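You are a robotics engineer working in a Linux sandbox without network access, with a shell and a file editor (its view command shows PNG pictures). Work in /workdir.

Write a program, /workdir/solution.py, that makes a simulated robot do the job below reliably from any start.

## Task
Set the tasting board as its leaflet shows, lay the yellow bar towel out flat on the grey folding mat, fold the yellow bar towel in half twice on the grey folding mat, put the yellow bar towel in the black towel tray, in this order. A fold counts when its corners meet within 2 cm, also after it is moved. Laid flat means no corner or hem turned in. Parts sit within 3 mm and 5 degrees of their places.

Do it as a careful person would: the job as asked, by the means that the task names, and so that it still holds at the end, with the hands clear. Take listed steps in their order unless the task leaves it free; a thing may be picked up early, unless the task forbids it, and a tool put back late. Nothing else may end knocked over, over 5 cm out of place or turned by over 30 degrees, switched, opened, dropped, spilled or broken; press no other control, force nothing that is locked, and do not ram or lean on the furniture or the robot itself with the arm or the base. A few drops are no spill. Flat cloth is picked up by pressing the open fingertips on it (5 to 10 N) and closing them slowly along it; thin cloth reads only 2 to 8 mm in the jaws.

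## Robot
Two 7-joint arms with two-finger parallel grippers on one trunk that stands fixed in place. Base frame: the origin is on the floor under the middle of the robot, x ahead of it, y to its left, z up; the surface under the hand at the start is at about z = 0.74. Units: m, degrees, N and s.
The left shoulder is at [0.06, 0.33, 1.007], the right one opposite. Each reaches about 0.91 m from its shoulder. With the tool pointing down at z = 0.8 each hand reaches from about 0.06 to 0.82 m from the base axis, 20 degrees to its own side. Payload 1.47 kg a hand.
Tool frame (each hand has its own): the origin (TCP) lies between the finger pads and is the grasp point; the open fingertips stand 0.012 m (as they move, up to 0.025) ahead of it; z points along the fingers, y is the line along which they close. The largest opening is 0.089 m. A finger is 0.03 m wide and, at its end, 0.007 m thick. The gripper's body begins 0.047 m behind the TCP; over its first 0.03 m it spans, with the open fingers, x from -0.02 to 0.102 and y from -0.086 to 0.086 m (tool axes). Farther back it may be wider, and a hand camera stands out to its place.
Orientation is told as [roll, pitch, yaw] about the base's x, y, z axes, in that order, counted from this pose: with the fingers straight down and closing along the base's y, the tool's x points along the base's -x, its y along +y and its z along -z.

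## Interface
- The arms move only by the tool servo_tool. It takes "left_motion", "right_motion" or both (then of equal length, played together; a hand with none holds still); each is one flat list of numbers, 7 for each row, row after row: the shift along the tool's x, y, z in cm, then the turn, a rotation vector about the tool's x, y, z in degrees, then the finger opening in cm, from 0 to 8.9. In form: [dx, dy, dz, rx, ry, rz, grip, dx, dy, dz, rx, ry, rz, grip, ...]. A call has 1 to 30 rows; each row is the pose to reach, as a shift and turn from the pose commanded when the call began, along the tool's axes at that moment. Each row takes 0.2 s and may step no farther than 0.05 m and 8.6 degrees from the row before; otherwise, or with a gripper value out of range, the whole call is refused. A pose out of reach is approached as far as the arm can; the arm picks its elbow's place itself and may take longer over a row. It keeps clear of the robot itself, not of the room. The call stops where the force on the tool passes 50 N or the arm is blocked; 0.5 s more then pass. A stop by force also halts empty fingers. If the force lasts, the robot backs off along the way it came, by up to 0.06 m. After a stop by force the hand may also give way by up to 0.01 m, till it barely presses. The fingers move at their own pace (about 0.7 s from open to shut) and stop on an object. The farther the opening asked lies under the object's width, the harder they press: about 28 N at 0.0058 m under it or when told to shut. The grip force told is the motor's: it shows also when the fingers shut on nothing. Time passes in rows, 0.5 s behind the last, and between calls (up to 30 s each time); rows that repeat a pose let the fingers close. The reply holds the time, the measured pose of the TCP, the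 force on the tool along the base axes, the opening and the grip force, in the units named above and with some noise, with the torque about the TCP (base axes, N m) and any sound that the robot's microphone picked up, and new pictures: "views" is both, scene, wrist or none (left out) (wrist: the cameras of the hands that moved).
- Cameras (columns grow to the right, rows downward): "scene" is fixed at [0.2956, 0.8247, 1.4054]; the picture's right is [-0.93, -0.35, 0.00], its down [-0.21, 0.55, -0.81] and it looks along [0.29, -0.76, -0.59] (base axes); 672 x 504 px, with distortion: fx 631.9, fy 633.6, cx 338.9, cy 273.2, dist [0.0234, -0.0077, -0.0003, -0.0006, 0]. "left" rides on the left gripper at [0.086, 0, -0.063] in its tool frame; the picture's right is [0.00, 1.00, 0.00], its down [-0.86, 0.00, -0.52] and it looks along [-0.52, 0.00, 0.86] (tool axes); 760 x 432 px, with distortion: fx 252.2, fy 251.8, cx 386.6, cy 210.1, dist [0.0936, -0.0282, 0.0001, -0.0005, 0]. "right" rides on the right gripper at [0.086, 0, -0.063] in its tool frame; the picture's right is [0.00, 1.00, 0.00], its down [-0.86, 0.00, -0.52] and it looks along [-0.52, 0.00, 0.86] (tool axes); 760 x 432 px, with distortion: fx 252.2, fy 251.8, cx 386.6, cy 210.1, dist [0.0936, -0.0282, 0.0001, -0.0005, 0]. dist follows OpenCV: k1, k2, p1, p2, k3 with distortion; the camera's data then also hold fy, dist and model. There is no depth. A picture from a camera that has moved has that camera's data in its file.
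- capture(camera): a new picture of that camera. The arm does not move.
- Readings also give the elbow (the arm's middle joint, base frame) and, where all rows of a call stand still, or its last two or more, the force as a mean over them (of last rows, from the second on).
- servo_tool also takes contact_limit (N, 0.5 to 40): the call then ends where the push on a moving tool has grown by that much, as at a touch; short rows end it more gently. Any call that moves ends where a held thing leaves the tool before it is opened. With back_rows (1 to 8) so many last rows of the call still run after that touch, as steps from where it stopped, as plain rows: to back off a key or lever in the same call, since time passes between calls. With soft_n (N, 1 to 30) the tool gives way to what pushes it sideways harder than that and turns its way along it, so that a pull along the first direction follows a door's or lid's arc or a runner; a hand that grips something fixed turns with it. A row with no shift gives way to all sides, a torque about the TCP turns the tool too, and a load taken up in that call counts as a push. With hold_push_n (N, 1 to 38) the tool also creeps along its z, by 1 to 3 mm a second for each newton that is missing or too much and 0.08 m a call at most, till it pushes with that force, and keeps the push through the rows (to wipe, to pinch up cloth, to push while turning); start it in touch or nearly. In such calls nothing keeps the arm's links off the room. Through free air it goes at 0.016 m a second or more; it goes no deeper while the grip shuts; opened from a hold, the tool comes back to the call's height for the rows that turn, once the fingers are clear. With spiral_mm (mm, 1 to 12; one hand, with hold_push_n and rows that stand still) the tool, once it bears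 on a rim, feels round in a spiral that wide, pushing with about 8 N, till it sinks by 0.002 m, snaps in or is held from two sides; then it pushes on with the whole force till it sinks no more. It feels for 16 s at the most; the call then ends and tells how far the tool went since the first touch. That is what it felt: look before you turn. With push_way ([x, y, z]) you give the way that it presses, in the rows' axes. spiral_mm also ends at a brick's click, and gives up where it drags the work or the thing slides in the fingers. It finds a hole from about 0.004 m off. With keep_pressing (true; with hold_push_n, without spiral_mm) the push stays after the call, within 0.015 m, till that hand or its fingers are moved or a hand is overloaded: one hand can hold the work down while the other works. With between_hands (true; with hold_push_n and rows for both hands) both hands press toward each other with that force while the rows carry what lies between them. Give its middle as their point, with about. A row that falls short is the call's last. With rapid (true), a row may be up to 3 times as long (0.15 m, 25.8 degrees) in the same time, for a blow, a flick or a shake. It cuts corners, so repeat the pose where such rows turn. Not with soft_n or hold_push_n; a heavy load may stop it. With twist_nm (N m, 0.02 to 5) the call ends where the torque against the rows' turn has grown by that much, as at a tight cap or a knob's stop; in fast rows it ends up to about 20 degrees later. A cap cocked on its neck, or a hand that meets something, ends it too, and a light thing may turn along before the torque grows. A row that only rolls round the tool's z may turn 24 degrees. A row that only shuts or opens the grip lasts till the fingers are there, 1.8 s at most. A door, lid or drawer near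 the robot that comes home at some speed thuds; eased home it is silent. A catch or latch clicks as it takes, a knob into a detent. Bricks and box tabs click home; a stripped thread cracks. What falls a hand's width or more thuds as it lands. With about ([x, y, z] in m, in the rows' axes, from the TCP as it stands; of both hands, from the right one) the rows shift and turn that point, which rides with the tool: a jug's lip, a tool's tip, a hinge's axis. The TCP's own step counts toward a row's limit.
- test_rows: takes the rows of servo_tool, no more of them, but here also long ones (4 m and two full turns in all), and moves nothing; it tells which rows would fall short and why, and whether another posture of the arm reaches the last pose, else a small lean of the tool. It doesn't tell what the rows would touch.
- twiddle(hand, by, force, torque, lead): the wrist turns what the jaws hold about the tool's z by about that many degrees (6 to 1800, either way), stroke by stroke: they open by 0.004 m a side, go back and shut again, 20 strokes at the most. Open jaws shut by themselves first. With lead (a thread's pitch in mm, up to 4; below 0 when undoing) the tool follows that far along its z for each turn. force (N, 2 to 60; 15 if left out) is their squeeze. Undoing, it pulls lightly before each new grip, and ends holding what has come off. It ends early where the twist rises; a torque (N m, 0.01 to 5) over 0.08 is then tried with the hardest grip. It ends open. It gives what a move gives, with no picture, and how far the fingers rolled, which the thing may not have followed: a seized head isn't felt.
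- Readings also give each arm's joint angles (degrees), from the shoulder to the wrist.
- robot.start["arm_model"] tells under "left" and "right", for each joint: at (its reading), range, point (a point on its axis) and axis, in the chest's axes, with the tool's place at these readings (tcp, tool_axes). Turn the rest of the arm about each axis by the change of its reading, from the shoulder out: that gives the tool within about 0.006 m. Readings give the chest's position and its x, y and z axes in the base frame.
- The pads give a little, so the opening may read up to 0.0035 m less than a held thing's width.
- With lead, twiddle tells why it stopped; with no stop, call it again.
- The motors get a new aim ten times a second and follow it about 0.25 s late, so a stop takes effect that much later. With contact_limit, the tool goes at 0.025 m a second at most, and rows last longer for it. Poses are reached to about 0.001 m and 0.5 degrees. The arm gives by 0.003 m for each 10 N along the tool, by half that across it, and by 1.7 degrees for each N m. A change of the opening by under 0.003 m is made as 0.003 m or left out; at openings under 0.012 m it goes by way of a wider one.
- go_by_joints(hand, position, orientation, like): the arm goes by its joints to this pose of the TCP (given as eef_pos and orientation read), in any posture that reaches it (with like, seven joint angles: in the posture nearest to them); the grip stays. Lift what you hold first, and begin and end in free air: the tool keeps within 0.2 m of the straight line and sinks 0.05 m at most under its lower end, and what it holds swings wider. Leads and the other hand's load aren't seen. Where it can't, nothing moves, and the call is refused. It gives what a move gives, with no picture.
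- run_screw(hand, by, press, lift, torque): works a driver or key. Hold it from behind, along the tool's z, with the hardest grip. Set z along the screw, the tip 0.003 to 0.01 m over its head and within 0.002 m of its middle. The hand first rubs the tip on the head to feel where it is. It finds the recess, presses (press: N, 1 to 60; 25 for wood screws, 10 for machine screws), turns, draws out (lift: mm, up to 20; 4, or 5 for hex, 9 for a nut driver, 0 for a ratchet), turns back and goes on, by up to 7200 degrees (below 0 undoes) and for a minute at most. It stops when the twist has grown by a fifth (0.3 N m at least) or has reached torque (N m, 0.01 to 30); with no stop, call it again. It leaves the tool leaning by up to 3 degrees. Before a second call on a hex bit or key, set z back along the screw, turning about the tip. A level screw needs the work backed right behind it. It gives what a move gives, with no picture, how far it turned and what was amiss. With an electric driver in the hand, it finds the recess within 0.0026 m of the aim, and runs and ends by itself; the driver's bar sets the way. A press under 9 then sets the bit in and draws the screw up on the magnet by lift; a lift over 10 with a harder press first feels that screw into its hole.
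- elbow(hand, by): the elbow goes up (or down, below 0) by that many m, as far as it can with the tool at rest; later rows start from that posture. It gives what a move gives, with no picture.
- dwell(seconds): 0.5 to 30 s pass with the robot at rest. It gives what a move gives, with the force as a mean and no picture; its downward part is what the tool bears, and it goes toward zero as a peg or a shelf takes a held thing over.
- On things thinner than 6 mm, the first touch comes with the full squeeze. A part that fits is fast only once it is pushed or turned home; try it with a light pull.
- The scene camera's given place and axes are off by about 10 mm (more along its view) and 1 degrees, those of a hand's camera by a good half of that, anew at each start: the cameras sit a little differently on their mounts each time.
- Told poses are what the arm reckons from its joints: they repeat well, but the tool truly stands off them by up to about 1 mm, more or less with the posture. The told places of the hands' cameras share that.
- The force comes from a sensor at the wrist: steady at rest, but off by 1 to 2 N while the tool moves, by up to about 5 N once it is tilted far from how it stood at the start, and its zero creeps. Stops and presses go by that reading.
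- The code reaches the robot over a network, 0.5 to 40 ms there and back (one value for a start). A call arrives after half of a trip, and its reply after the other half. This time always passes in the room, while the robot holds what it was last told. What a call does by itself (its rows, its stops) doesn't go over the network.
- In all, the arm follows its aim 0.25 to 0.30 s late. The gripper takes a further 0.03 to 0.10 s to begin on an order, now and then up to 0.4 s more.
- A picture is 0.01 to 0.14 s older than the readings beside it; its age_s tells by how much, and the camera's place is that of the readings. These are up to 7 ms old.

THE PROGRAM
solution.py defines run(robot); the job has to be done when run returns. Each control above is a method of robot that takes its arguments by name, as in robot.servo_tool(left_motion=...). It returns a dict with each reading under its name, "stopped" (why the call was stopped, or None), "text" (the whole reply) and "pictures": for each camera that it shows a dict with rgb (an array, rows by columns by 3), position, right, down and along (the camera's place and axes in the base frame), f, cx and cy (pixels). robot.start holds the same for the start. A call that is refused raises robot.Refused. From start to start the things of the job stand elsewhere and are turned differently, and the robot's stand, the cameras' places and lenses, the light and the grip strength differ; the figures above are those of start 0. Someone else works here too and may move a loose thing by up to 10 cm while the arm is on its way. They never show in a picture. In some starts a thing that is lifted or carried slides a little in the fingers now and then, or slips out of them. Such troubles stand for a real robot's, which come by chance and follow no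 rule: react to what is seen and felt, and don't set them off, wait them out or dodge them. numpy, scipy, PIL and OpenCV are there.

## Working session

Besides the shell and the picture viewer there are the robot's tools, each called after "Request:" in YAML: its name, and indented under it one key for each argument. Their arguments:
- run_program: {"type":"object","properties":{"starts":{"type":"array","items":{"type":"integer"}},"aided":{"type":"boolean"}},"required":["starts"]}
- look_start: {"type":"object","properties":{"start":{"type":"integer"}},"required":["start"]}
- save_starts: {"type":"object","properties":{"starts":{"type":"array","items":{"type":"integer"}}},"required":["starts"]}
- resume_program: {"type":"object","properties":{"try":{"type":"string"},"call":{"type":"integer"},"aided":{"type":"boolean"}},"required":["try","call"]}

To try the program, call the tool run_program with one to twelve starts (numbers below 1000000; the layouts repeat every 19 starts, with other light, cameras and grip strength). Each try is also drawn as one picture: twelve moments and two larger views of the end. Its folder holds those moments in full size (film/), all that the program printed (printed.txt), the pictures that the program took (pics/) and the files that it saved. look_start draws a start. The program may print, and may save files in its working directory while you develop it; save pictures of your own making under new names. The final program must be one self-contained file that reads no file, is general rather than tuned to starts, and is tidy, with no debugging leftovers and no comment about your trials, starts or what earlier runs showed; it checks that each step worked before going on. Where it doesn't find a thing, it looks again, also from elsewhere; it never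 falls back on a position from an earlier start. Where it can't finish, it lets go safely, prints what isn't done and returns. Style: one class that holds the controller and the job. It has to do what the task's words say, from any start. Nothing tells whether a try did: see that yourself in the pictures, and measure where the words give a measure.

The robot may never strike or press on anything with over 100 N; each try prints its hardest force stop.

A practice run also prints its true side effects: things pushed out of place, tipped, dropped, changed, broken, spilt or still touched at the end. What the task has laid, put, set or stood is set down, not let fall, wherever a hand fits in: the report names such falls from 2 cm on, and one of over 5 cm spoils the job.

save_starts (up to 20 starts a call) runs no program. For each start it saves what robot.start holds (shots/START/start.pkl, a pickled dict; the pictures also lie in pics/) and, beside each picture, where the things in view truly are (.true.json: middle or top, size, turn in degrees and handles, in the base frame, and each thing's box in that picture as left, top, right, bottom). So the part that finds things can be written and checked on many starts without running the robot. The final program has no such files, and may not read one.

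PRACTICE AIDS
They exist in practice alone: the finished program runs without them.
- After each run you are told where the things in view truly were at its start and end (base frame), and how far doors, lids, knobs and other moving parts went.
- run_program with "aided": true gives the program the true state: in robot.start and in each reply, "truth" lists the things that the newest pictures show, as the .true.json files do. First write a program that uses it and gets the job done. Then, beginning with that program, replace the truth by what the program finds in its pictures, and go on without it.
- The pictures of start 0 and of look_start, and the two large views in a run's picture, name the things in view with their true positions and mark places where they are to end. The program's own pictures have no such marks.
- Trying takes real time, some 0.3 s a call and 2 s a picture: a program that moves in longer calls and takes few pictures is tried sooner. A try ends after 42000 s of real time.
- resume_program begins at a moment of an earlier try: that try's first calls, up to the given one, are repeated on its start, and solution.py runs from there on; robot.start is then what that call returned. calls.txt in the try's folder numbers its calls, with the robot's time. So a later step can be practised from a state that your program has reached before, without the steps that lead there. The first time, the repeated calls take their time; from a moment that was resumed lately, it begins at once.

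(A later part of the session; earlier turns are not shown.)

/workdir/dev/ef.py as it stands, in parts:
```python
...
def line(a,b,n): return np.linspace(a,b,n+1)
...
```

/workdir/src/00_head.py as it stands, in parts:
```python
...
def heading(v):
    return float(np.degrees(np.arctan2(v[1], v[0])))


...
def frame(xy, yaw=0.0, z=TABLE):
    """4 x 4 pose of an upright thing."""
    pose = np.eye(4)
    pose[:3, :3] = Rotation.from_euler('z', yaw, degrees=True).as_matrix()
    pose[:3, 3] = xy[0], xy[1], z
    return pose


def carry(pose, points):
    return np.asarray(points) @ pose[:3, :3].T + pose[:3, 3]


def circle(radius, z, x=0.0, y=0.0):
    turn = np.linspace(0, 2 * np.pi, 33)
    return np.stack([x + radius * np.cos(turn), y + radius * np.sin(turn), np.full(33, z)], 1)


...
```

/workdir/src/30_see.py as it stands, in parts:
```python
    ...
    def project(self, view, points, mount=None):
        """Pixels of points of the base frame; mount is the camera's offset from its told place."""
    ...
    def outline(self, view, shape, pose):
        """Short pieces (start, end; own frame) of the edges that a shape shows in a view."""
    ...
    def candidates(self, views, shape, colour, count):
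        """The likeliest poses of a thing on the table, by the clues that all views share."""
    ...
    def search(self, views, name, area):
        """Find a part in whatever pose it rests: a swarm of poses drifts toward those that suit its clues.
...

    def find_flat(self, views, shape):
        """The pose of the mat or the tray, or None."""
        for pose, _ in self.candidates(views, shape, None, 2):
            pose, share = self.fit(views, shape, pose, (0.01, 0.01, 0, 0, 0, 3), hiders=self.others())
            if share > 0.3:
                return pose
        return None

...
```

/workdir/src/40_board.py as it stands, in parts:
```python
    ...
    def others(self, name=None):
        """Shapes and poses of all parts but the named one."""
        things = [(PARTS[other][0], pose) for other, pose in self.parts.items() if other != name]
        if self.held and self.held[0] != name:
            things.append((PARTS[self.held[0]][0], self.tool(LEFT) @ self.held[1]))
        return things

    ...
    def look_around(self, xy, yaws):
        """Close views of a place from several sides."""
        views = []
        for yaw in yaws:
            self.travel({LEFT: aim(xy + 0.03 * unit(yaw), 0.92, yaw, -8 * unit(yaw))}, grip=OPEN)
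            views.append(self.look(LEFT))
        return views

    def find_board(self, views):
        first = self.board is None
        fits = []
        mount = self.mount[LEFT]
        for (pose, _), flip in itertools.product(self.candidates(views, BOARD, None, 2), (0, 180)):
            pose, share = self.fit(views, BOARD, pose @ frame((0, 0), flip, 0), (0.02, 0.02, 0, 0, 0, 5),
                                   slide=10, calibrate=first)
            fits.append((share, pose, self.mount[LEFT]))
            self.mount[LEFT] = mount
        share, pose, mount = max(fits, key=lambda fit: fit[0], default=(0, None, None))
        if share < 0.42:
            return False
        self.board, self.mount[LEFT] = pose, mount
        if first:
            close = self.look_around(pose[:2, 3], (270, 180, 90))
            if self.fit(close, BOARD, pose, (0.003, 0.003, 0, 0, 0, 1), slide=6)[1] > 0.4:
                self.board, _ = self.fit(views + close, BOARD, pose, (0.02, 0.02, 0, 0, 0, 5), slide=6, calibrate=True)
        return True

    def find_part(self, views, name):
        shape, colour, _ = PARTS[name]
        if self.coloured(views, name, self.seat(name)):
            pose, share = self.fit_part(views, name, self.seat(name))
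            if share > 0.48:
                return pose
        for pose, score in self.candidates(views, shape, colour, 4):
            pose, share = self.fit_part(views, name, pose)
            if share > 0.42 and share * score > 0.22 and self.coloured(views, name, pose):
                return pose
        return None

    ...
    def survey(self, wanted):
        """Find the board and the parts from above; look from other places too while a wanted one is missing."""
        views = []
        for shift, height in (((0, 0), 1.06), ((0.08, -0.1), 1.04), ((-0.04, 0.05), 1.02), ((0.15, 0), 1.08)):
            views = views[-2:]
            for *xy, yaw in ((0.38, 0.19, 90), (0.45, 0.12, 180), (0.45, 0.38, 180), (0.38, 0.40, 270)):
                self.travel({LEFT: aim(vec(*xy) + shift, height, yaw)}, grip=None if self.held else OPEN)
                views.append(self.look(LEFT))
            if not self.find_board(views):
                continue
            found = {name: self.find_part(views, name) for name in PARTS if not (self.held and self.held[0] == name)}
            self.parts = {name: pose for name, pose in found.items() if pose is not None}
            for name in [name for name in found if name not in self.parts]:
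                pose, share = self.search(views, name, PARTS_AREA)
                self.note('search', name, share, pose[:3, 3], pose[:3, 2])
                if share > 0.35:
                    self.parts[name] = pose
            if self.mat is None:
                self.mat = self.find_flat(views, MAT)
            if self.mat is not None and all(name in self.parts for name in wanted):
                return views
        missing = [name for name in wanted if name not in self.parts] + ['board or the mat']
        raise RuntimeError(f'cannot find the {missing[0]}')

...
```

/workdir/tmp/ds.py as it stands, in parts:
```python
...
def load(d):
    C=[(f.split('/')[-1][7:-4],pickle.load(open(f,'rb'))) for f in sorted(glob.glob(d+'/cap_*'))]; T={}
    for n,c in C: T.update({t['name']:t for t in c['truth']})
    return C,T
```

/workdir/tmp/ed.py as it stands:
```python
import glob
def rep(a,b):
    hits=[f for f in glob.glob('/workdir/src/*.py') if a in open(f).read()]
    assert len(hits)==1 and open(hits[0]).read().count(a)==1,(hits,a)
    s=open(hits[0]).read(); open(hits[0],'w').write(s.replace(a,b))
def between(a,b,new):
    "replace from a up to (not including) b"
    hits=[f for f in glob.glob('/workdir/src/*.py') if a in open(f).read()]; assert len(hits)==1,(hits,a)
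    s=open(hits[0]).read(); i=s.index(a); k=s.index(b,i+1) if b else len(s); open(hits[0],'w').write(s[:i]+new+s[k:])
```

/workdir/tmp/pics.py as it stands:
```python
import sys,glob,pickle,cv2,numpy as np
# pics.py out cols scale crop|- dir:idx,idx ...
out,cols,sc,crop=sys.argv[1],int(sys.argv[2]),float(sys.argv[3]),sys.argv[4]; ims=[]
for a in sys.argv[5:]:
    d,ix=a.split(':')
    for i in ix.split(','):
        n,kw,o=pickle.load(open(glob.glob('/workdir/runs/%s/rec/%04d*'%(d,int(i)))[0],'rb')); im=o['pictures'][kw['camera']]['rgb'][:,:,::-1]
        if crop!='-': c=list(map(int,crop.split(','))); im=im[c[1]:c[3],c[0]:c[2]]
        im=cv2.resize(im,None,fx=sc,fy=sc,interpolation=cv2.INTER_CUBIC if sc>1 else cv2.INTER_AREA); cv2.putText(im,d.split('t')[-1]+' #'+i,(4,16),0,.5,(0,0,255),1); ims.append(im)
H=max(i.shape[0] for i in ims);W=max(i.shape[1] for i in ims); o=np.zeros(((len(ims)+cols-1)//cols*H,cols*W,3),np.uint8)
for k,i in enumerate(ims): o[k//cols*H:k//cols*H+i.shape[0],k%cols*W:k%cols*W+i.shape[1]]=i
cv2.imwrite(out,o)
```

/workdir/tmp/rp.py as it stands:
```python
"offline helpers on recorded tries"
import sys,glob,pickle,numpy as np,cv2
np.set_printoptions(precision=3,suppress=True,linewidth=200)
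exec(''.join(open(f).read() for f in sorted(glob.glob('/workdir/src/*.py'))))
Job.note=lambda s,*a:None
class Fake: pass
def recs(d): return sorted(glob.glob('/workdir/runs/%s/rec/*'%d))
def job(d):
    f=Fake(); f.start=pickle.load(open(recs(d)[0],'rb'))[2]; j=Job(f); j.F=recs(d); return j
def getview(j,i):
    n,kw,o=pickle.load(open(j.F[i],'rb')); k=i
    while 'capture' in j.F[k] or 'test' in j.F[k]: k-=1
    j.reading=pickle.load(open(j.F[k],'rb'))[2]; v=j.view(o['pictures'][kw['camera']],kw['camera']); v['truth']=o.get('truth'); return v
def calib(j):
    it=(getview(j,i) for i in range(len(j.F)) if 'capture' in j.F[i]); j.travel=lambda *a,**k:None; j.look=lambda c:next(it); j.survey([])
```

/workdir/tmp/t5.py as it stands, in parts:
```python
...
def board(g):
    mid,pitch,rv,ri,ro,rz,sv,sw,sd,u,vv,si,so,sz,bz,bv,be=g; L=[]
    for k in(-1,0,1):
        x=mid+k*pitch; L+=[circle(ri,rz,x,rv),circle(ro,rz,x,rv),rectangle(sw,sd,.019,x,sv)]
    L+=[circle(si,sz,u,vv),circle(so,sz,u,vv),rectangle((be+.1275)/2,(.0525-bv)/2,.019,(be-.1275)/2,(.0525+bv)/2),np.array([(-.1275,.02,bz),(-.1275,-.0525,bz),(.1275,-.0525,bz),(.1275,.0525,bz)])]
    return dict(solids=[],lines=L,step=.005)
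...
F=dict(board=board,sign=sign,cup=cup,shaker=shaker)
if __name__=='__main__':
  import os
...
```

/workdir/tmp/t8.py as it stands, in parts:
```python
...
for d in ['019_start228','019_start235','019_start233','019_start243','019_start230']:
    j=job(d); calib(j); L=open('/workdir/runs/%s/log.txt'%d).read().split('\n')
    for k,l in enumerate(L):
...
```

Request:
run_program:
  starts: [256,257,258,259]
  aided: true

```text
start 256: the program ran to its end; ended at 727 s after 326 calls; force stops 0; side effects: none; picture: runs/023_start256/film.png
truly, at the start (base frame, m): tasting board middle [0.518, 0.248, 0.752], turned -92.0 degrees; orange tasting cup middle [0.353, 0.201, 0.766], turned -138.0 degrees; orange name sign middle [0.346, 0.299, 0.78], turned -169.0 degrees; green tasting cup middle [0.313, 0.466, 0.766], turned -25.0 degrees; green name sign middle [0.413, 0.378, 0.78], turned 6.0 degrees; purple tasting cup middle [0.333, 0.363, 0.766], turned 90.0 degrees; purple name sign middle [0.431, 0.468, 0.78], turned -89.0 degrees; cocoa shaker middle [0.423, 0.198, 0.769], turned 157.0 degrees; yellow bar towel middle [0.701, -0.027, 0.744], its own corners [[0.671, 0.163, 0.741], [0.722, 0.019, 0.743], [0.711, -0.111, 0.744], [0.661, 0.096, 0.742]], 44% lying open; grey folding mat top [0.47, -0.1, 0.74], turned 90.0 degrees; black towel tray inside top [0.72, 0.355, 0.744], turned 90.0 degrees; black towel tray middle [0.72, 0.355, 0.752], turned -90.0 degrees
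truly, at the end (base frame, m): tasting board middle [0.518, 0.248, 0.752], turned -92.0 degrees; orange tasting cup middle [0.353, 0.201, 0.766], turned -138.0 degrees; orange name sign middle [0.346, 0.299, 0.78], turned -169.0 degrees; green tasting cup middle [0.313, 0.466, 0.766], turned -25.0 degrees; green name sign middle [0.413, 0.378, 0.78], turned 6.0 degrees; purple tasting cup middle [0.333, 0.363, 0.766], turned 90.0 degrees; purple name sign middle [0.431, 0.468, 0.78], turned -89.0 degrees; cocoa shaker middle [0.501, -0.041, 0.769], turned -167.0 degrees; yellow bar towel middle [0.701, -0.027, 0.744], its own corners [[0.671, 0.163, 0.741], [0.722, 0.019, 0.743], [0.711, -0.111, 0.744], [0.661, 0.096, 0.742]], 44% lying open; grey folding mat top [0.47, -0.1, 0.74], turned 90.0 degrees; black towel tray inside top [0.72, 0.355, 0.744], turned 90.0 degrees; orange t-shirt middle [0.46, -0.505, 0.749], its own corners (two of the hem, then the upper outer ends) [[0.488, -0.489, 0.748], [0.566, -0.411, 0.755], [0.54, -0.729, 0.741], [0.561, -0.438, 0.748]], the middle of its top edge [0.584, -0.474, 0.742], 46% lying open

start 257: the program ran to its end; ended at 662 s after 329 calls; force stops 0; side effects: none; picture: runs/023_start257/film.png
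truly, at the start (base frame, m): tasting board middle [0.486, 0.293, 0.752], turned -89.0 degrees; orange tasting cup middle [0.341, 0.262, 0.766], turned 4.0 degrees; orange name sign middle [0.287, 0.498, 0.78], turned -151.0 degrees; green tasting cup middle [0.387, 0.455, 0.766], turned 87.0 degrees; green name sign middle [0.279, 0.342, 0.78], turned -30.0 degrees; purple tasting cup middle [0.381, 0.348, 0.766], turned 175.0 degrees; purple name sign middle [0.312, 0.405, 0.78], turned -96.0 degrees; cocoa shaker middle [0.356, 0.18, 0.769], turned -150.0 degrees; yellow bar towel middle [0.679, -0.006, 0.745], its own corners [[0.632, 0.179, 0.741], [0.7, 0.043, 0.743], [0.699, -0.086, 0.743], [0.629, 0.113, 0.742]], 43% lying open; grey folding mat top [0.42, -0.1, 0.74], turned 90.0 degrees; black towel tray inside top [0.67, 0.355, 0.744], turned 90.0 degrees; black towel tray middle [0.67, 0.355, 0.752], turned -90.0 degrees
truly, at the end (base frame, m): tasting board middle [0.486, 0.293, 0.752], turned -89.0 degrees; orange tasting cup middle [0.449, -0.221, 0.766], turned 14.0 degrees; orange name sign middle [0.287, 0.498, 0.78], turned -151.0 degrees; green tasting cup middle [0.387, 0.455, 0.766], turned 87.0 degrees; green name sign middle [0.379, -0.108, 0.746], turned 59.0 degrees; purple tasting cup middle [0.469, 0.25, 0.778], turned -114.0 degrees; purple name sign middle [0.312, 0.405, 0.78], turned -96.0 degrees; cocoa shaker middle [0.515, 0.189, 0.781], turned -110.0 degrees; yellow bar towel middle [0.679, -0.006, 0.745], its own corners [[0.632, 0.179, 0.741], [0.7, 0.043, 0.743], [0.699, -0.086, 0.743], [0.629, 0.113, 0.742]], 43% lying open; grey folding mat top [0.42, -0.1, 0.74], turned 90.0 degrees; black towel tray inside top [0.67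, 0.355, 0.744], turned 90.0 degrees; black towel tray middle [0.67, 0.355, 0.752], turned -90.0 degrees; orange t-shirt middle [0.41, -0.505, 0.749], its own corners (two of the hem, then the upper outer ends) [[0.438, -0.49, 0.748], [0.516, -0.411, 0.755], [0.49, -0.73, 0.741], [0.511, -0.438, 0.748]], the middle of its top edge [0.534, -0.475, 0.742], 46% lying open; leaflet middle [0.94, 0.299, 0.873], turned -91.0 degrees

start 258: the program ran to its end; ended at 1087 s after 446 calls; force stops 0; side effects: none; picture: runs/023_start258/film.png
truly, at the start (base frame, m): tasting board middle [0.471, 0.188, 0.752], turned 88.0 degrees; orange tasting cup middle [0.364, 0.15, 0.766], turned 101.0 degrees; orange name sign middle [0.449, 0.388, 0.78], turned -35.0 degrees; green tasting cup middle [0.309, 0.344, 0.766], turned -4.0 degrees; green name sign middle [0.372, 0.064, 0.78], turned 63.0 degrees; purple tasting cup middle [0.343, 0.27, 0.766], turned 88.0 degrees; purple name sign middle [0.296, 0.179, 0.78], turned 118.0 degrees; cocoa shaker middle [0.313, 0.058, 0.769], turned -15.0 degrees; yellow bar towel middle [0.706, -0.1, 0.744], its own corners [[0.659, 0.087, 0.741], [0.73, -0.05, 0.743], [0.726, -0.181, 0.743], [0.657, 0.02, 0.742]], 44% lying open; grey folding mat top [0.42, -0.2, 0.74], turned 90.0 degrees; black towel tray inside top [0.67, 0.255, 0.744], turned 90.0 degrees; black towel tray middle [0.67, 0.255, 0.752], turned -90.0 degrees
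truly, at the end (base frame, m): tasting board middle [0.471, 0.188, 0.752], turned 88.0 degrees; orange tasting cup middle [0.399, -0.221, 0.766], turned 81.0 degrees; orange name sign middle [0.376, -0.005, 0.746], turned -118.0 degrees; green tasting cup middle [0.391, -0.142, 0.766], turned 68.0 degrees; green name sign middle [0.508, -0.081, 0.746], turned -2.0 degrees; purple tasting cup middle [0.458, -0.015, 0.766], turned 32.0 degrees; purple name sign middle [0.263, 0.194, 0.78], turned 89.0 degrees; cocoa shaker middle [0.447, 0.294, 0.781], turned 34.0 degrees; yellow bar towel middle [0.706, -0.1, 0.744], its own corners [[0.659, 0.087, 0.741], [0.73, -0.05, 0.743], [0.726, -0.181, 0.743], [0.657, 0.02, 0.742]], 44% lying open; grey folding mat top [0.42, -0.2, 0.74], turned 90.0 degrees; black towel tray inside top [0.67, 0.255, 0.744], turned 90.0 degrees; black towel tray middle [0.67, 0.255, 0.752], turned -90.0 degrees; orange t-shirt middle [0.41, -0.605, 0.749], its own corners (two of the hem, then the upper outer ends) [[0.438, -0.59, 0.748], [0.516, -0.511, 0.755], [0.49, -0.83, 0.741], [0.511, -0.538, 0.748]], the middle of its top edge [0.534, -0.575, 0.742], 46% lying open; valve rod middle [0.6, 0.7, 0.781], turned -90.0 degrees

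start 259: the program ran to its end; ended at 862 s after 446 calls; force stops 0; side effects: none; picture: runs/023_start259/film.png
truly, at the start (base frame, m): tasting board middle [0.417, 0.298, 0.752], turned -92.0 degrees; orange tasting cup middle [0.38, 0.106, 0.766], turned 64.0 degrees; orange name sign middle [0.211, 0.338, 0.78], turned 77.0 degrees; green tasting cup middle [0.287, 0.378, 0.766], turned 44.0 degrees; green name sign middle [0.229, 0.112, 0.78], turned 90.0 degrees; purple tasting cup middle [0.227, 0.197, 0.766], turned 23.0 degrees; purple name sign middle [0.309, 0.3, 0.78], turned -16.0 degrees; cocoa shaker middle [0.291, 0.116, 0.769], turned -162.0 degrees; yellow bar towel middle [0.608, -0.061, 0.744], its own corners [[0.593, 0.13, 0.741], [0.637, -0.019, 0.743], [0.611, -0.149, 0.744], [0.579, 0.064, 0.742]], 44% lying open; grey folding mat top [0.37, -0.15, 0.74], turned 90.0 degrees; black towel tray inside top [0.62, 0.305, 0.744], turned 90.0 degrees; black towel tray middle [0.62, 0.305, 0.752], turned -90.0 degrees
truly, at the end (base frame, m): tasting board middle [0.417, 0.298, 0.752], turned -92.0 degrees; orange tasting cup middle [0.38, 0.106, 0.766], turned 64.0 degrees; orange name sign middle [0.457, 0.385, 0.789], turned 88.0 degrees; green tasting cup middle [0.287, 0.378, 0.766], turned 44.0 degrees; green name sign middle [0.229, 0.112, 0.78], turned 90.0 degrees; purple tasting cup middle [0.392, -0.219, 0.766], turned -123.0 degrees; purple name sign middle [0.401, -0.06, 0.78], turned -30.0 degrees; cocoa shaker middle [0.485, -0.379, 0.753], turned 84.0 degrees; yellow bar towel middle [0.608, -0.061, 0.744], its own corners [[0.593, 0.13, 0.741], [0.637, -0.019, 0.743], [0.611, -0.149, 0.744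], [0.579, 0.064, 0.742]], 44% lying open; grey folding mat top [0.37, -0.15, 0.74], turned 90.0 degrees; black towel tray inside top [0.619, 0.305, 0.744], turned 90.0 degrees; orange t-shirt middle [0.36, -0.555, 0.749], its own corners (two of the hem, then the upper outer ends) [[0.388, -0.539, 0.748], [0.466, -0.461, 0.755], [0.44, -0.779, 0.741], [0.461, -0.488, 0.748]], the middle of its top edge [0.484, -0.524, 0.742], 46% lying open
```

```bash
cd /workdir; for s in 256 257; do echo == $s; grep -v -E "look|take |held |gap " runs/023_start$s/log.txt | cut -c1-190 | head -42; done
```

```text
== 256
  t67 DROPPED shaker [ 0.542  0.143  0.888 88.33   0.006 -0.13 ]
  t82 search shaker 0.462 [0.629 0.198 0.758] [-0.98   0.179 -0.091]
  t99 fallen shaker 0.446 [0.58  0.204 0.753] [ 0.985 -0.169  0.028]
  t99 grip 0.026 0.027 board [  0.624   0.197   0.771 170.291 -24.642   4.216]
#53 !! ['left hand out of reach, approached as far as the arm can: row 19 (row 19: the arm is stretched; short by 0.002 m and 3.0 degrees)']
  t128 search shaker 0.435 [0.629 0.198 0.757] [-0.981  0.18  -0.079]
  t146 fallen shaker 0.421 [0.579 0.204 0.748] [ 0.986 -0.166  0.021]
  t146 grip 0.026 0.027 board [  0.612   0.199   0.762 170.426  -0.     -0.   ]
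  t172 search shaker 0.507 [0.629 0.198 0.758] [-0.975  0.193 -0.109]
  t190 fallen shaker 0.42 [0.578 0.204 0.762] [ 0.986 -0.164 -0.016]
#90 test left hand would fall short: row 14, 15, 16, 17 (row 14: joint 3, 7 at its end (1 is at the shoulder); short by 0.01 m and 1.0 degrees; another posture of the arm reaches the last po
  t190 grip 0.026 0.011 board [  0.593   0.202   0.776 170.537   0.      0.   ]
  t200 aside shaker 90.902 [  0.499  -0.04    0.767 150.      0.781  -0.451]
  t223 fallen shaker 0.412 [ 0.487 -0.033  0.752] [ 0.864 -0.503  0.024]
  t223 grip 0.026 0.09 board [  0.526  -0.056   0.77  149.803 -21.608  12.574]
#106 !! ['left hand out of reach, approached as far as the arm can: row 15 (row 15: the arm is stretched; short by 0.003 m and 4.0 degrees)']
  t237 aside shaker 63.524 [  0.499  -0.04    0.786 150.     55.013 -31.762]
#110 !! ['left hand out of reach, approached as far as the arm can: row 4 (row 4: the arm is stretched; short by 0.009 m and 0.0 degrees)']
#114 !! ['left hand out of reach, approached as far as the arm can: row 4 (row 4: the arm is stretched; short by 0.011 m and 0.0 degrees)']
#116 !! ['left hand out of reach, approached as far as the arm can: row 2 (row 2: the arm is stretched; short by 0.011 m and 0.0 degrees)']
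#118 !! ['left hand out of reach, approached as far as the arm can: row 2 (row 2: joint 3 at its end (1 is at the shoulder); short by 0.011 m and 0.0 degrees)']
#120 !! ['left hand out of reach, approached as far as the arm can: row 2 (row 2: the arm is stretched; short by 0.021 m and 0.0 degrees)']
#122 !! ['left hand out of reach, approached as far as the arm can: row 2 (row 2: joint 3 at its end (1 is at the shoulder); short by 0.019 m and 0.0 degrees)']
#124 !! ['left hand out of reach, approached as far as the arm can: row 2 (row 2: joint 3 at its end (1 is at the shoulder); short by 0.024 m and 0.0 degrees)']
#126 !! ['left hand out of reach, approached as far as the arm can: row 2 (row 2: joint 3 at its end (1 is at the shoulder); short by 0.024 m and 0.0 degrees)']
#128 !! ['left hand out of reach, approached as far as the arm can: row 2 (row 2: joint 3 at its end (1 is at the shoulder); short by 0.021 m and 0.0 degrees)']
#130 !! ['left hand out of reach, approached as far as the arm can: row 2 (row 2: joint 3 at its end (1 is at the shoulder); short by 0.023 m and 0.0 degrees)']
#132 !! ['left hand out of reach, approached as far as the arm can: row 2 (row 2: joint 3 at its end (1 is at the shoulder); short by 0.02 m and 1.0 degrees)']
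  t292 search shaker 0.646 [ 0.487 -0.029  0.756] [ 0.865 -0.501 -0.023]
  t312 fallen shaker 0.462 [ 0.485 -0.028  0.758] [ 0.868 -0.495  0.032]
  t312 grip 0.026 0.088 board [  0.514  -0.045   0.772 150.296  -0.      0.   ]
  t323 aside shaker 88.238 [  0.499  -0.04    0.766 150.     -1.526   0.881]
  t345 fallen shaker 0.443 [ 0.47  -0.023  0.753] [ 0.872 -0.488  0.038]
  t345 grip 0.026 0.087 board [  0.509  -0.045   0.772 150.75  -21.812  12.215]
#171 !! ['left hand out of reach, approached as far as the arm can: row 19 (row 19: the arm is stretched; short by 0.002 m and 4.0 degrees)']
  t360 aside shaker 63.095 [  0.499  -0.04    0.785 150.     54.642 -31.547]
  t400 search green sign 0.481 [0.413 0.38  0.745] [-0.001 -0.008  1.   ]
  t400 search purple sign 0.462 [0.432 0.469 0.748] [0.001 0.001 1.   ]
  t428 search purple sign 0.427 [0.432 0.468 0.747] [-0.007  0.012  1.   ]
  t454 search purple sign 0.418 [0.432 0.47  0.747] [-0.    -0.002  1.   ]
  t479 search purple sign 0.469 [0.432 0.469 0.747] [ 0.005 -0.001  1.   ]
  t505 search purple sign 0.483 [0.432 0.469 0.748] [-0.     0.005  1.   ]
== 257
  t51 DROPPED green sign [  0.424   0.327   0.923 115.11   -0.008   0.046]
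  t67 search green sign 0.806 [0.382 0.291 0.754] [ 0.592 -0.806  0.001]
  t84 fallen green sign 0.728 [0.382 0.291 0.752] [ 0.573 -0.819  0.016]
  t84 grip 0.05 -0.007 shaker [  0.418   0.223   0.772 131.864   6.452  36.505]
  t97 aside shaker 0.1 [  0.45   -0.02    0.799 150.      0.087  -0.05 ]
  t122 search green sign 0.812 [0.382 0.291 0.754] [ 0.59  -0.808  0.003]
  t139 fallen green sign 0.817 [0.382 0.291 0.754] [ 0.59  -0.807 -0.011]
  t139 grip 0.05 0.001 board [  0.416   0.233   0.768 125.929  18.535  13.431]
  t166 search green sign 0.797 [0.383 0.292 0.754] [ 0.555 -0.832 -0.015]
  t184 fallen green sign 0.767 [0.383 0.292 0.754] [ 0.55  -0.835 -0.013]
#90 test left hand would fall short: row 13, 14 (row 13: joint 2, 7 at its end (1 is at the shoulder); short by 0.001 m and 12.0 degrees; another posture of the arm reaches the last pose)
  t184 grip 0.024 -0.01 orange cup [  0.396   0.259   0.77  123.054  18.398  11.972]
  t196 aside orange cup -0.3 [  0.4   -0.18   0.8  150.    -0.26   0.15]
  t222 search green sign 0.813 [0.383 0.292 0.754] [ 0.555 -0.832 -0.012]
  t239 fallen green sign 0.834 [0.383 0.292 0.753] [ 0.551 -0.834 -0.014]
  t239 grip 0.036 0.012 board [  0.381   0.282   0.769 123.102  18.884  12.311]
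  t250 aside green sign 90.715 [  0.4    -0.1     0.771 150.      0.619  -0.357]
  t274 fallen green sign 0.851 [ 0.395 -0.096  0.748] [ 0.863 -0.499 -0.08 ]
  t274 grip 0.05 0.006 orange cup [  0.462  -0.134   0.763 149.753 -22.318  11.347]
#135 !! ['left hand out of reach, approached as far as the arm can: row 17 (row 17: the arm is stretched; short by 0.004 m and 7.0 degrees)']
  t290 aside green sign 69.782 [  0.4    -0.1     0.815 150.     60.433 -34.891]
#140 !! ['left hand out of reach, approached as far as the arm can: row 4 (row 4: the arm is stretched; short by 0.01 m and 0.0 degrees)']
#143 !! ['left hand out of reach, approached as far as the arm can: row 3 (row 3: the arm is stretched; short by 0.006 m and 0.0 degrees)']
#145 !! ['left hand out of reach, approached as far as the arm can: row 2 (row 2: the arm is stretched; short by 0.02 m and 0.0 degrees)']
#147 !! ['left hand out of reach, approached as far as the arm can: row 2 (row 2: the arm is stretched; short by 0.021 m and 0.0 degrees)']
#149 !! ['left hand out of reach, approached as far as the arm can: row 2 (row 2: the arm is stretched; short by 0.019 m and 0.0 degrees)']
#151 !! ['left hand out of reach, approached as far as the arm can: row 2 (row 2: the arm is stretched; short by 0.022 m and 0.0 degrees)']
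#153 !! ['left hand out of reach, approached as far as the arm can: row 2 (row 2: the arm is stretched; short by 0.024 m and 0.0 degrees)']
  t305 search orange sign 0.76 [0.295 0.492 0.762] [ 0.306 -0.952  0.019]
  t305 search green sign 0.966 [ 0.398 -0.096  0.747] [ 0.867 -0.495 -0.055]
  t305 search purple sign 0.417 [0.338 0.35  0.773] [ 0.302 -0.945  0.127]
  t305 search green cup 0.275 [0.374 0.428 0.77 ] [ 0.972  0.224 -0.075]
#155 !! ['left hand out of reach, approached as far as the arm can: row 2 (row 2: the arm is stretched; short by 0.012 m and 0.0 degrees)']
#157 !! ['left hand out of reach, approached as far as the arm can: row 2 (row 2: the arm is stretched; short by 0.021 m and 0.0 degrees)']
#159 !! ['left hand out of reach, approached as far as the arm can: row 2 (row 2: the arm is stretched; short by 0.017 m and 1.0 degrees)']
  t320 fallen green sign 0.984 [ 0.399 -0.096  0.748] [ 0.867 -0.495 -0.054]
  t320 grip 0.036 0.001 orange cup [  0.406  -0.1     0.765 150.277  -0.159  -0.279]
  t332 aside orange cup -0.0 [  0.45  -0.22   0.8  150.    -0.     0.  ]
  t356 search green sign 0.786 [ 0.399 -0.096  0.75 ] [ 0.869 -0.491 -0.069]
  t374 fallen green sign 0.814 [ 0.398 -0.097  0.749] [ 0.867 -0.49  -0.092]
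  t374 grip 0.024 0.02 shaker [  0.429  -0.113   0.764 330.83   -1.619  -2.9  ]
  t386 aside green sign -95.286 [  0.4    -0.12    0.768 -30.      4.578  -2.643]
```

```bash
cd /workdir; python - <<'E'
import pickle,glob,numpy as np
np.set_printoptions(precision=3,suppress=True,linewidth=200)
F=sorted(glob.glob('runs/023_start256/rec/*')); s=pickle.load(open(F[0],'rb'))[2]; print(s['arm_model']['left'])
for i in list(range(92,116)):
    n,kw,o=pickle.load(open(F[i],'rb'))
    if n=='servo_tool': print(i,o['left_eef_pos'],o['left_orientation'],o['left_joint angles'],o['left_elbow'],o['left_width'])
E
ls dev; grep -n "def " dev/*.py | grep -i -E "fk|ik|joint" 
```

```text
{'at': [-68.56, -18.15, 45.8, 123.21, 13.72, 70.27, 151.11], 'range': [[-175.0, 175.0], [-116.0, 118.0], [-175.0, 175.0], [-3.0, 181.0], [-175.0, 175.0], [-95.0, 178.0], [-175.0, 175.0]], 'point': [[0.06, 0.33, 0.0], [0.06, 0.33, 0.0], [0.0266, 0.245, 0.2784], [0.0744, 0.2636, 0.2898], [0.3876, 0.4159, 0.2446], [0.3876, 0.4159, 0.2446], [0.454, 0.4526, 0.1476]], 'axis': [[0.0, 0.0, -1.0], [-0.9308, 0.3656, 0.0], [0.1139, 0.29, -0.9502], [-0.3998, 0.889, 0.2234], [-0.8233, -0.4554, 0.3387], [-0.4839, 0.8751, 0.0003], [0.0011, 0.0003, 1.0]], 'slides': [False, False, False, False, False, False, False], 'tcp': [0.4538, 0.4526, -0.0022], 'tool_axes': [[-1.0, -0.0009, 0.0011], [-0.0009, 1.0, -0.0003], [-0.0011, -0.0003, -1.0]]}
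92 [0.5934, 0.2023, 0.8252] [0.1, -0.1, 170.5] [-128.1, -32.8, 136.4, 107.3, 28.6, 51.4, -15.0] [0.2057, 0.202, 1.233] 0.0424
93 [0.5933, 0.2016, 0.776] [0.1, 0.0, 170.5] [-131.1, -37.7, 140.7, 108.0, 32.7, 46.0, -17.5] [0.224, 0.1919, 1.2139] 0.0424
94 [0.5933, 0.2015, 0.776] [0.1, 0.0, 170.5] [-131.0, -37.7, 140.7, 108.1, 32.7, 46.0, -17.5] [0.224, 0.1919, 1.2139] 0.0255
95 [0.4993, -0.0394, 0.7904] [0.0, 0.9, 150.0] [-110.8, -37.4, 146.5, 102.7, 26.9, 47.2, -7.1] [0.1621, 0.1408, 1.213] 0.0255
96 [0.4993, -0.0402, 0.776] [0.0, 0.9, 150.0] [-111.0, -39.1, 147.1, 102.6, 28.3, 45.8, -7.9] [0.1649, 0.136, 1.207] 0.0252
97 [0.4992, -0.0401, 0.7759] [0.0, 0.8, 150.0] [-111.0, -39.1, 147.1, 102.6, 28.3, 45.9, -7.9] [0.1649, 0.136, 1.207] 0.0699
98 [0.4987, -0.0399, 0.836] [0.0, 0.9, 150.0] [-107.7, -33.5, 142.3, 101.5, 24.9, 52.7, -5.9] [0.1501, 0.1529, 1.2292] 0.0699
99 [0.4902, -0.0686, 0.9196] [-0.2, 8.1, -134.8] [-92.1, -36.9, 124.8, 91.3, 23.5, 66.7, 74.6] [0.11, 0.1319, 1.2229] 0.0889
101 [0.4981, -0.0199, 0.9203] [-0.2, 8.0, 115.2] [-108.5, -18.2, 142.5, 107.8, 18.7, 51.8, -39.6] [0.1319, 0.216, 1.2721] 0.0889
103 [0.5414, -0.0445, 0.9197] [0.0, 8.0, 5.2] [-125.1, -38.2, 151.6, 74.2, 22.2, 78.9, -149.7] [0.2051, 0.1659, 1.2089] 0.0889
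106 [0.5411, -0.0576, 0.9293] [15.3, -10.8, 98.4] [-136.2, -66.4, 142.8, 21.2, 35.7, 114.9, -48.5] [0.2879, 0.1551, 1.0861] 0.0432
107 [0.527, -0.0547, 0.781] [1.1, -24.6, 146.7] [-124.5, -75.1, 127.0, 40.5, 48.6, 104.0, -9.5] [0.2601, 0.1139, 1.052] 0.0432
108 [0.5265, -0.0565, 0.7703] [0.2, -25.1, 149.3] [-125.7, -76.8, 127.4, 38.1, 49.4, 104.2, -6.3] [0.2651, 0.1169, 1.0429] 0.0432
109 [0.5264, -0.0563, 0.7698] [0.3, -25.1, 149.8] [-125.7, -76.8, 127.5, 38.3, 49.6, 104.2, -6.0] [0.2651, 0.1169, 1.0429] 0.026
110 [0.5251, -0.0542, 0.8728] [0.4, -24.8, 149.9] [-134.0, -73.0, 131.2, 21.2, 46.5, 117.4, 0.2] [0.2901, 0.149, 1.0598] 0.026
111 [0.5248, -0.0543, 0.7842] [0.3, -25.1, 149.8] [-127.9, -71.0, 140.6, 41.6, 36.8, 101.0, -3.7] [0.265, 0.121, 1.0638] 0.026
112 [0.5253, -0.0537, 0.7759] [0.4, -24.7, 149.7] [-127.0, -70.7, 140.4, 44.1, 37.1, 99.0, -4.5] [0.2611, 0.1189, 1.0659] 0.026
113 [0.5254, -0.0539, 0.7759] [0.4, -24.6, 149.7] [-127.0, -70.7, 140.4, 44.2, 37.2, 98.9, -4.5] [0.2609, 0.1181, 1.066] 0.0697
114 [0.5352, -0.0596, 0.8034] [0.4, -24.5, 149.8] [-135.1, -76.7, 143.9, 23.9, 36.1, 108.3, 1.0] [0.2909, 0.144, 1.0331] 0.0697
__pycache__
b2.py
base.py
dbg.py
ef.py
vis.py
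```

```bash
cd /workdir; grep -B3 -E "fallen shaker" runs/023_start25[69]/log.txt | cut -c1-110 | grep -E "look|fallen" | sed 's/look.*//; s/runs.023_start//; s/.log.txt.//' | paste - - - - | head -12; python tmp/pics.py tmp/a.png 6 1.3 290,0,490,220 023_start256:46,48,50,100,102,104
```

```text
256#47 	256#49 	256#51 	256  t99 fallen shaker 0.446 [0.58  0.204 0.753] [ 0.985 -0.169  0.028]
256#66 	256#68 	256#70 	256  t146 fallen shaker 0.421 [0.579 0.204 0.748] [ 0.986 -0.166  0.021]
256#85 	256#87 	256#89 	256  t190 fallen shaker 0.42 [0.578 0.204 0.762] [ 0.986 -0.164 -0.016]
256#100 	256#102 	256#104 	256  t223 fallen shaker 0.412 [ 0.487 -0.033  0.752] [ 0.864 -0.503  0.024]
256#151 	256#153 	256#155 	256  t312 fallen shaker 0.462 [ 0.485 -0.028  0.758] [ 0.868 -0.495  0.032]
256#165 	256#167 	256#169 	256  t345 fallen shaker 0.443 [ 0.47  -0.023  0.753] [ 0.872 -0.488  0.038]
256#322 	256#324 	256#326 	256  t727 fallen shaker 0.348 [ 0.501 -0.043  0.75 ] [0.032 0.052 0.998]
259#270 	259#272 	259  t569 fallen shaker 0.353 [ 0.037 -0.28   0.754] [0.978 0.138 0.157]	259#292 
259#294 	259  t602 fallen shaker 0.398 [ 0.07  -0.242  0.811] [ 0.35  -0.519 -0.78 ]	259#314 	259#316 
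259  t636 fallen shaker 0.374 [ 0.044 -0.274  0.759] [ 0.996 -0.036  0.082]	259#336 	259#338 	259  t672 fallen shaker 0.414 [ 0.036 -0.277  0.756] [0.995 0.046 0.086]
259#358 	259#360 	259  t704 fallen shaker 0.385 [ 0.084 -0.253  0.787] [-0.649 -0.421 -0.633]	259#380 
259#382 	259  t737 fallen shaker 0.327 [ 0.08  -0.25   0.786] [-0.597 -0.478 -0.645]	259#394 	259#396 Traceback (most recent call last):
  File "/workdir/tmp/pics.py", line 7, in <module>
    n,kw,o=pickle.load(open(glob.glob('/workdir/runs/%s/rec/%04d*'%(d,int(i)))[0],'rb')); im=o['pictures'][kw['camera']]['rgb'][:,:,::-1]
                                                                                                           ~~^^^^^^^^^^
KeyError: 'camera'
```

View /workdir/tmp/a.png

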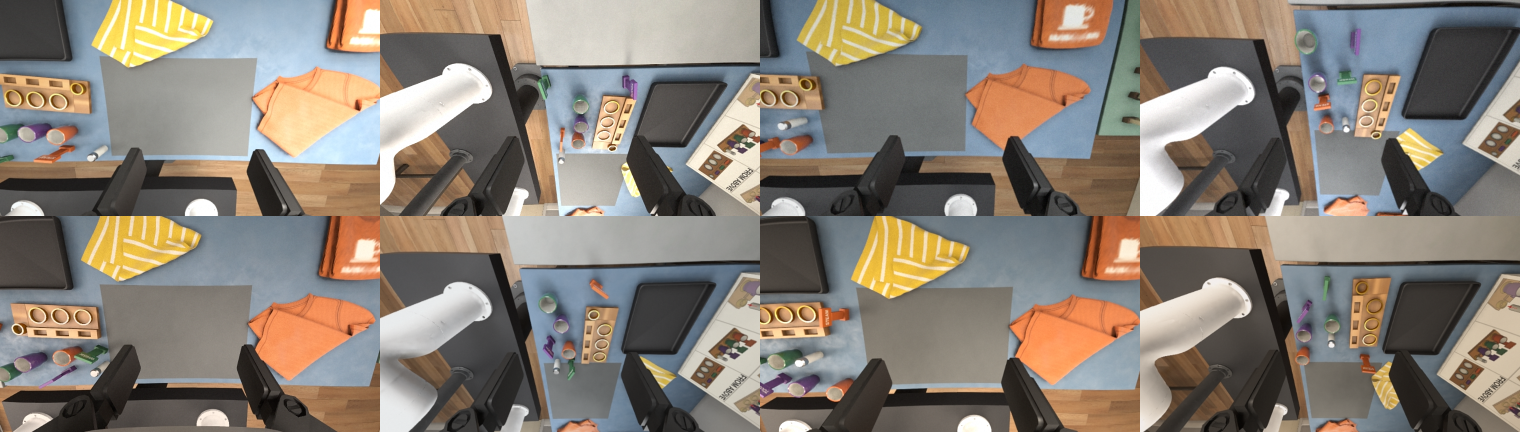

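```bash
cd /workdir/tmp; rm -f a.png; cat > t11.py <<'E'
from rp import *
import re
def tname(n): return 'cocoa shaker' if n=='shaker' else n.replace(' sign',' name sign').replace(' cup',' tasting cup')
def crop(j,v,shape,q,txt):
    im=v['rgb'][:,:,::-1].copy(); c=j.project(v,carry(q,[0,0,.03])); E=j.project(v,carry(q,j.outline(v,{**shape,'lines':[]},q)))
    M=np.array([[2,0,120-2*c[0]],[0,2,120-2*c[1]]]); im=cv2.warpAffine(im,M,(240,240))
    for a,b in (E@M[:,:2].T+M[:,2])[::2]: cv2.line(im,tuple(a.astype(int)),tuple(b.astype(int)),(0,0,255),1)
    cv2.circle(im,tuple((j.project(v,carry(q,[0,0,shape['height']]))@M[:,:2].T+M[:,2]).astype(int)),3,(0,255,0),-1)
    cv2.putText(im,txt,(2,12),0,.45,(0,255,255)); return im
if __name__=='__main__':
  ims=[]; want=sys.argv[1]
  for d in sys.argv[2:]:
    d,pick=d.split(':'); j=job(d); calib(j); L=open('/workdir/runs/%s/log.txt'%d).read().split('\n'); looks=[]; n=0
    for l in L:
        if ' look ' in l: looks.append(int(l.split()[0][1:]))
        if 'fallen' in l and want in l:
            n+=1
            if str(n) not in pick: continue
            name=re.findall(r'fallen (.*?) \d',l)[0]; V=[getview(j,i) for i in looks[-3:]]; t=[t for t in V[0]['truth'] if t['name']==tname(name)][0]; xy=vec(*t['centre'][:2]); j.parts={}
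            q,s=j.search(V,name,np.c_[xy-.07,xy+.07]); print(d,looks[-3:],name,'%.2f'%s,((carry(q,[0,0,PARTS[name][0]['height']/2])-t['centre'])*1000).round(1),q[:3,2],t['tilt'],t['yaw'])
            ims+=[crop(j,v,PARTS[name][0],q,d[-3:]) for v in V]
  while len(ims)%6: ims.append(ims[0]*0)
  cv2.imwrite('a.png',np.vstack([np.hstack(ims[i:i+6]) for i in range(0,len(ims),6)]))
E
python t11.py shaker 023_start256:1467
```

```text
023_start256 [47, 49, 51] shaker 0.43 [-0.3 -0.7  1. ] [ 0.985 -0.168  0.027] 89 -100.0
023_start256 [100, 102, 104] shaker 0.42 [-1.6  0.1  0.2] [ 0.864 -0.503  0.022] 89 -121.0
023_start256 [165, 167, 169] shaker 0.44 [-1.1  0.5  1.3] [ 0.872 -0.489  0.031] 89 -120.0
023_start256 [322, 324, 326] shaker 0.29 [-0.7 -1.1  3.9] [0.048 0.087 0.995] 0 -167.0
```

View /workdir/tmp/a.png

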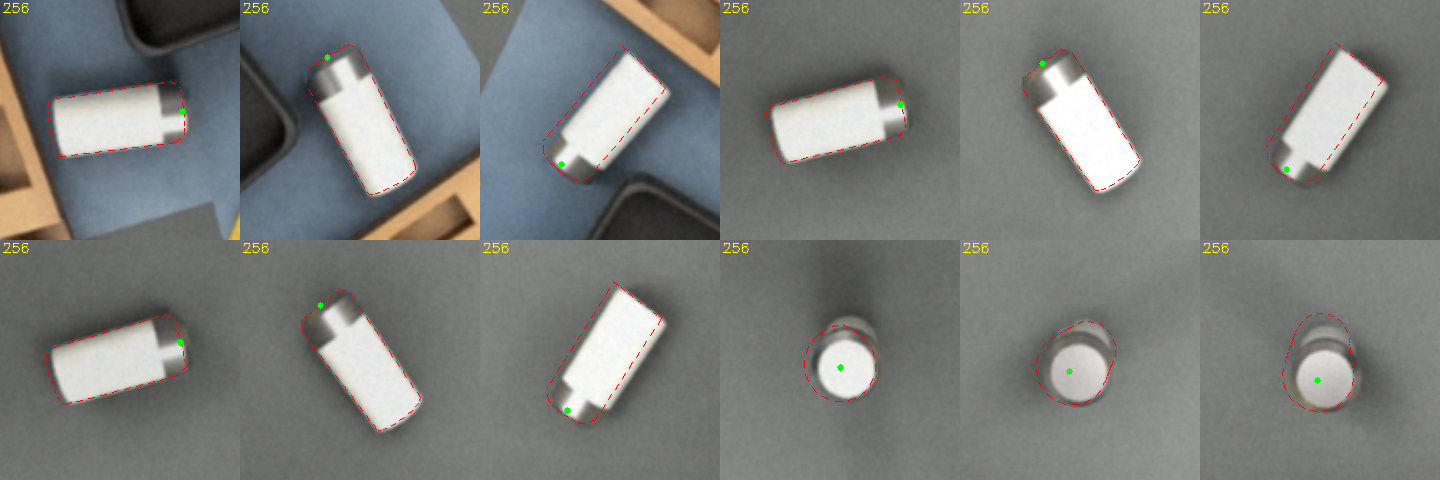

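```bash
cd /workdir/tmp; rm -f a.png; cat > t12.py <<'E'
from rp import *
of=Job.fit
def fit(s,views,shape,pose,slack,*a,**k):
    r=of(s,views,shape,pose,slack,*a,**k)
    if shape is BOARD: print('   fit',len(views),k,'%.2f'%r[1],r[0][:2,3],'%.1f'%heading(r[0][:2,0]),s.mount[LEFT]*1000)
    return r
Job.fit=fit
for d in sys.argv[1:]:
    j=job(d); calib(j); ix=[i for i,f in enumerate(j.F) if 'capture' in f][:7]; V=[getview(j,i) for i in ix]
    print([round(of(j,[v],BOARD,j.board,(.0001,0,0,0,0,0))[1],2) for v in V])
    ims=[]
    for v in V:
        im=v['rgb'][:,:,::-1].copy()
        for a,b in j.project(v,carry(j.board,j.outline(v,BOARD,j.board))): cv2.line(im,tuple(a.round().astype(int)),tuple(b.round().astype(int)),(0,0,255),1)
        ims.append(im)
    cv2.imwrite('a.png',np.vstack([np.hstack(ims[3:5]),np.hstack(ims[5:7])]))
E
python t12.py 023_start256
```

```text
   fit 4 {'slide': 10, 'calibrate': True} 0.22 [0.516 0.258] 89.6 [ 42.409 -39.572 -21.613  24.894  19.376  14.908]
   fit 4 {'slide': 10, 'calibrate': True} 0.67 [0.518 0.249] -91.7 [-4.354 -3.071 -8.927  9.797  5.863 10.661]
   fit 4 {'slide': 10, 'calibrate': True} 0.21 [ 0.239 -0.106] 89.9 [  5.776  30.887  -0.619 -16.387  21.819   6.931]
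   fit 4 {'slide': 10, 'calibrate': True} 0.17 [ 0.25 -0.12] -90.2 [ -7.526   5.366  -0.006   6.723 -19.923  -0.537]
   fit 3 {'slide': 6} 0.34 [0.517 0.247] -91.5 [-4.354 -3.071 -8.927  9.797  5.863 10.661]
[0.3, 0.57, 0.98, 0.95, 0.35, 0.23, 0.23]
```

```bash
cd /workdir/tmp; cat > e.py <<'E'
from ed import *
between("    def find_flat(",None,'''    def find_flat(self, views, shape, least):
        """The pose of the mat or the tray, or None if less than that share of its edges shows."""
        for pose, _ in self.candidates(views, shape, None, 3):
            pose, share = self.fit(views, shape, pose, (0.01, 0.01, 0, 0, 0, 3), hiders=self.others())
            if share > least:
                return pose
        return None

    def calibrate(self, views, shape, pose, slack):
        """Fit a camera's mount along with a shape, from several beginnings. Returns the pose and its share."""
        camera, fits = views[0]['camera'], []
        for first in (12, 8, 5, 0):
            self.mount[camera], moved = np.zeros(6), pose
            for slide in (first, 6, 3):
                moved, share = self.fit(views, shape, moved, slack, slide=slide, hiders=self.others(), calibrate=True)
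                fits.append((moved, share, self.mount[camera]))
        pose, share, self.mount[camera] = max(fits, key=lambda fit: fit[1])
        self.note('calibrate', [round(fit[1], 2) for fit in fits], self.mount[camera] * 1000)
        return pose, share
''')
between("    def find_board(self, views):","    def find_part(",'''    def find_board(self, views):
        """Find the board. The first time, it also serves to calibrate the left hand's camera."""
        slack, fits, mount = (0.02, 0.02, 0, 0, 0, 5), [], self.mount[LEFT]
        for (pose, _), flip in itertools.product(self.candidates(views, BOARD, None, 2), (0, 180)):
            fits.append(self.fit(views, BOARD, pose @ frame((0, 0), flip, 0), slack, slide=10, calibrate=self.board is None))
            self.mount[LEFT] = mount
        pose, share = max(fits, key=lambda fit: fit[1], default=(None, 0))
        if share > 0.3 and self.board is None:
            pose, share = self.calibrate(views + self.look_around(pose[:2, 3], (270, 180, 90)), BOARD, pose, slack)
        if share < (0.65 if self.board is None else 0.42):
            return False
        self.board = pose
        return True

''')
rep("self.find_flat(views, MAT)","self.find_flat(views, MAT, 0.55)")
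E
python e.py; cat > t12.py <<'E'
from rp import *
import time
Job.note=lambda s,*a:print(*a[1:]) if a[0]=='calibrate' else None
for d in sorted(glob.glob('/workdir/runs/02[23]*')+glob.glob('/workdir/runs/019*')):
    d=d.split('/')[-1]; print(d,end=' '); j=job(d); calib(j)
E
time python t12.py
```

```text
019_start221 [0.98, 0.98, 0.98, 0.98, 0.98, 0.98, 0.98, 0.98, 0.98, 0.98, 0.98, 0.98] [ 2.035  0.761 -1.41  -1.04   1.336  5.685]
019_start228 [0.94, 0.94, 0.94, 0.94, 0.94, 0.94, 0.94, 0.94, 0.94, 0.46, 0.94, 0.94] [  0.583 -10.57    4.384  -1.408   0.861   7.935]
019_start229 [0.96, 0.96, 0.96, 0.96, 0.96, 0.96, 0.44, 0.96, 0.96, 0.21, 0.96, 0.96] [-7.065  9.924 -1.21   3.88   8.795  6.318]
019_start230 [0.92, 0.92, 0.92, 0.92, 0.92, 0.92, 0.92, 0.92, 0.92, 0.42, 0.92, 0.92] [-3.295 -1.709 -5.227 -6.323  0.325 -0.511]
019_start231 [0.98, 0.98, 0.98, 0.98, 0.98, 0.98, 0.98, 0.98, 0.98, 0.46, 0.98, 0.98] [-3.643 -2.425  6.704  2.238 -4.488 -7.722]
019_start233 [0.96, 0.96, 0.96, 0.96, 0.96, 0.96, 0.96, 0.96, 0.96, 0.97, 0.96, 0.96] [-10.473  -1.706  -6.99    2.926  -6.469   3.589]
019_start234 [0.96, 0.96, 0.96, 0.96, 0.96, 0.96, 0.97, 0.96, 0.96, 0.41, 0.96, 0.96] [ 0.177  0.694  3.851  2.797 -2.99  -9.868]
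019_start235 [0.97, 0.97, 0.97, 0.97, 0.97, 0.97, 0.97, 0.97, 0.97, 0.54, 0.97, 0.97] [ 6.607  6.041 -1.134 -2.392 -2.953 11.317]
019_start243 [0.97, 0.97, 0.97, 0.97, 0.97, 0.97, 0.97, 0.97, 0.97, 0.42, 0.97, 0.97] [ 2.759  2.167  5.909  4.455 -4.213 -5.276]
022_start250 [0.98, 0.98, 0.98, 0.98, 0.98, 0.98, 0.98, 0.98, 0.98, 0.98, 0.98, 0.98] [-1.62   7.77  -4.874 -5.189 -2.35   3.466]
022_start251 [0.95, 0.95, 0.95, 0.95, 0.95, 0.95, 0.95, 0.95, 0.95, 0.37, 0.95, 0.95] [-1.228  9.768 -6.822  4.708 -3.     4.917]
022_start252 [0.59, 0.95, 0.95, 0.59, 0.95, 0.95, 0.63, 0.95, 0.95, 0.4, 0.94, 0.95] [ 7.497 -5.764 -7.726  1.137  4.23  13.717]
022_start253 [0.96, 0.96, 0.96, 0.96, 0.96, 0.96, 0.96, 0.96, 0.96, 0.47, 0.96, 0.96] [ 4.771 -2.101 -7.16   6.596  2.842 -3.18 ]
022_start254 [0.96, 0.96, 0.96, 0.96, 0.96, 0.96, 0.96, 0.96, 0.96, 0.96, 0.96, 0.96] [ 7.266 -3.33   0.723 -0.113  1.721 -2.835]
022_start255 [0.8, 0.91, 0.91, 0.91, 0.92, 0.92, 0.91, 0.92, 0.91, 0.3, 0.91, 0.92] [-3.022 -0.004  9.262 -1.117  3.137  9.97 ]
023_start256 [0.49, 0.95, 0.95, 0.44, 0.95, 0.95, 0.39, 0.95, 0.95, 0.29, 0.48, 0.95] [-5.688  9.039 -0.499  4.664  4.147 13.627]
023_start257 [0.97, 0.97, 0.97, 0.97, 0.97, 0.97, 0.97, 0.97, 0.97, 0.41, 0.97, 0.97] [18.035  3.535 -0.007  4.694  4.888 -4.183]
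023_start258 [0.95, 0.95, 0.95, 0.95, 0.95, 0.95, 0.95, 0.95, 0.95, 0.95, 0.95, 0.95] [-1.746  2.042 -0.513 -2.833  3.376 -0.115]
023_start259 [0.96, 0.96, 0.96, 0.96, 0.96, 0.96, 0.96, 0.96, 0.96, 0.64, 0.96, 0.96] [-13.999   5.242   3.943  -6.518  -4.939  -7.517]
real	1m40.603s
user	1m41.921s
sys	0m1.731s
```

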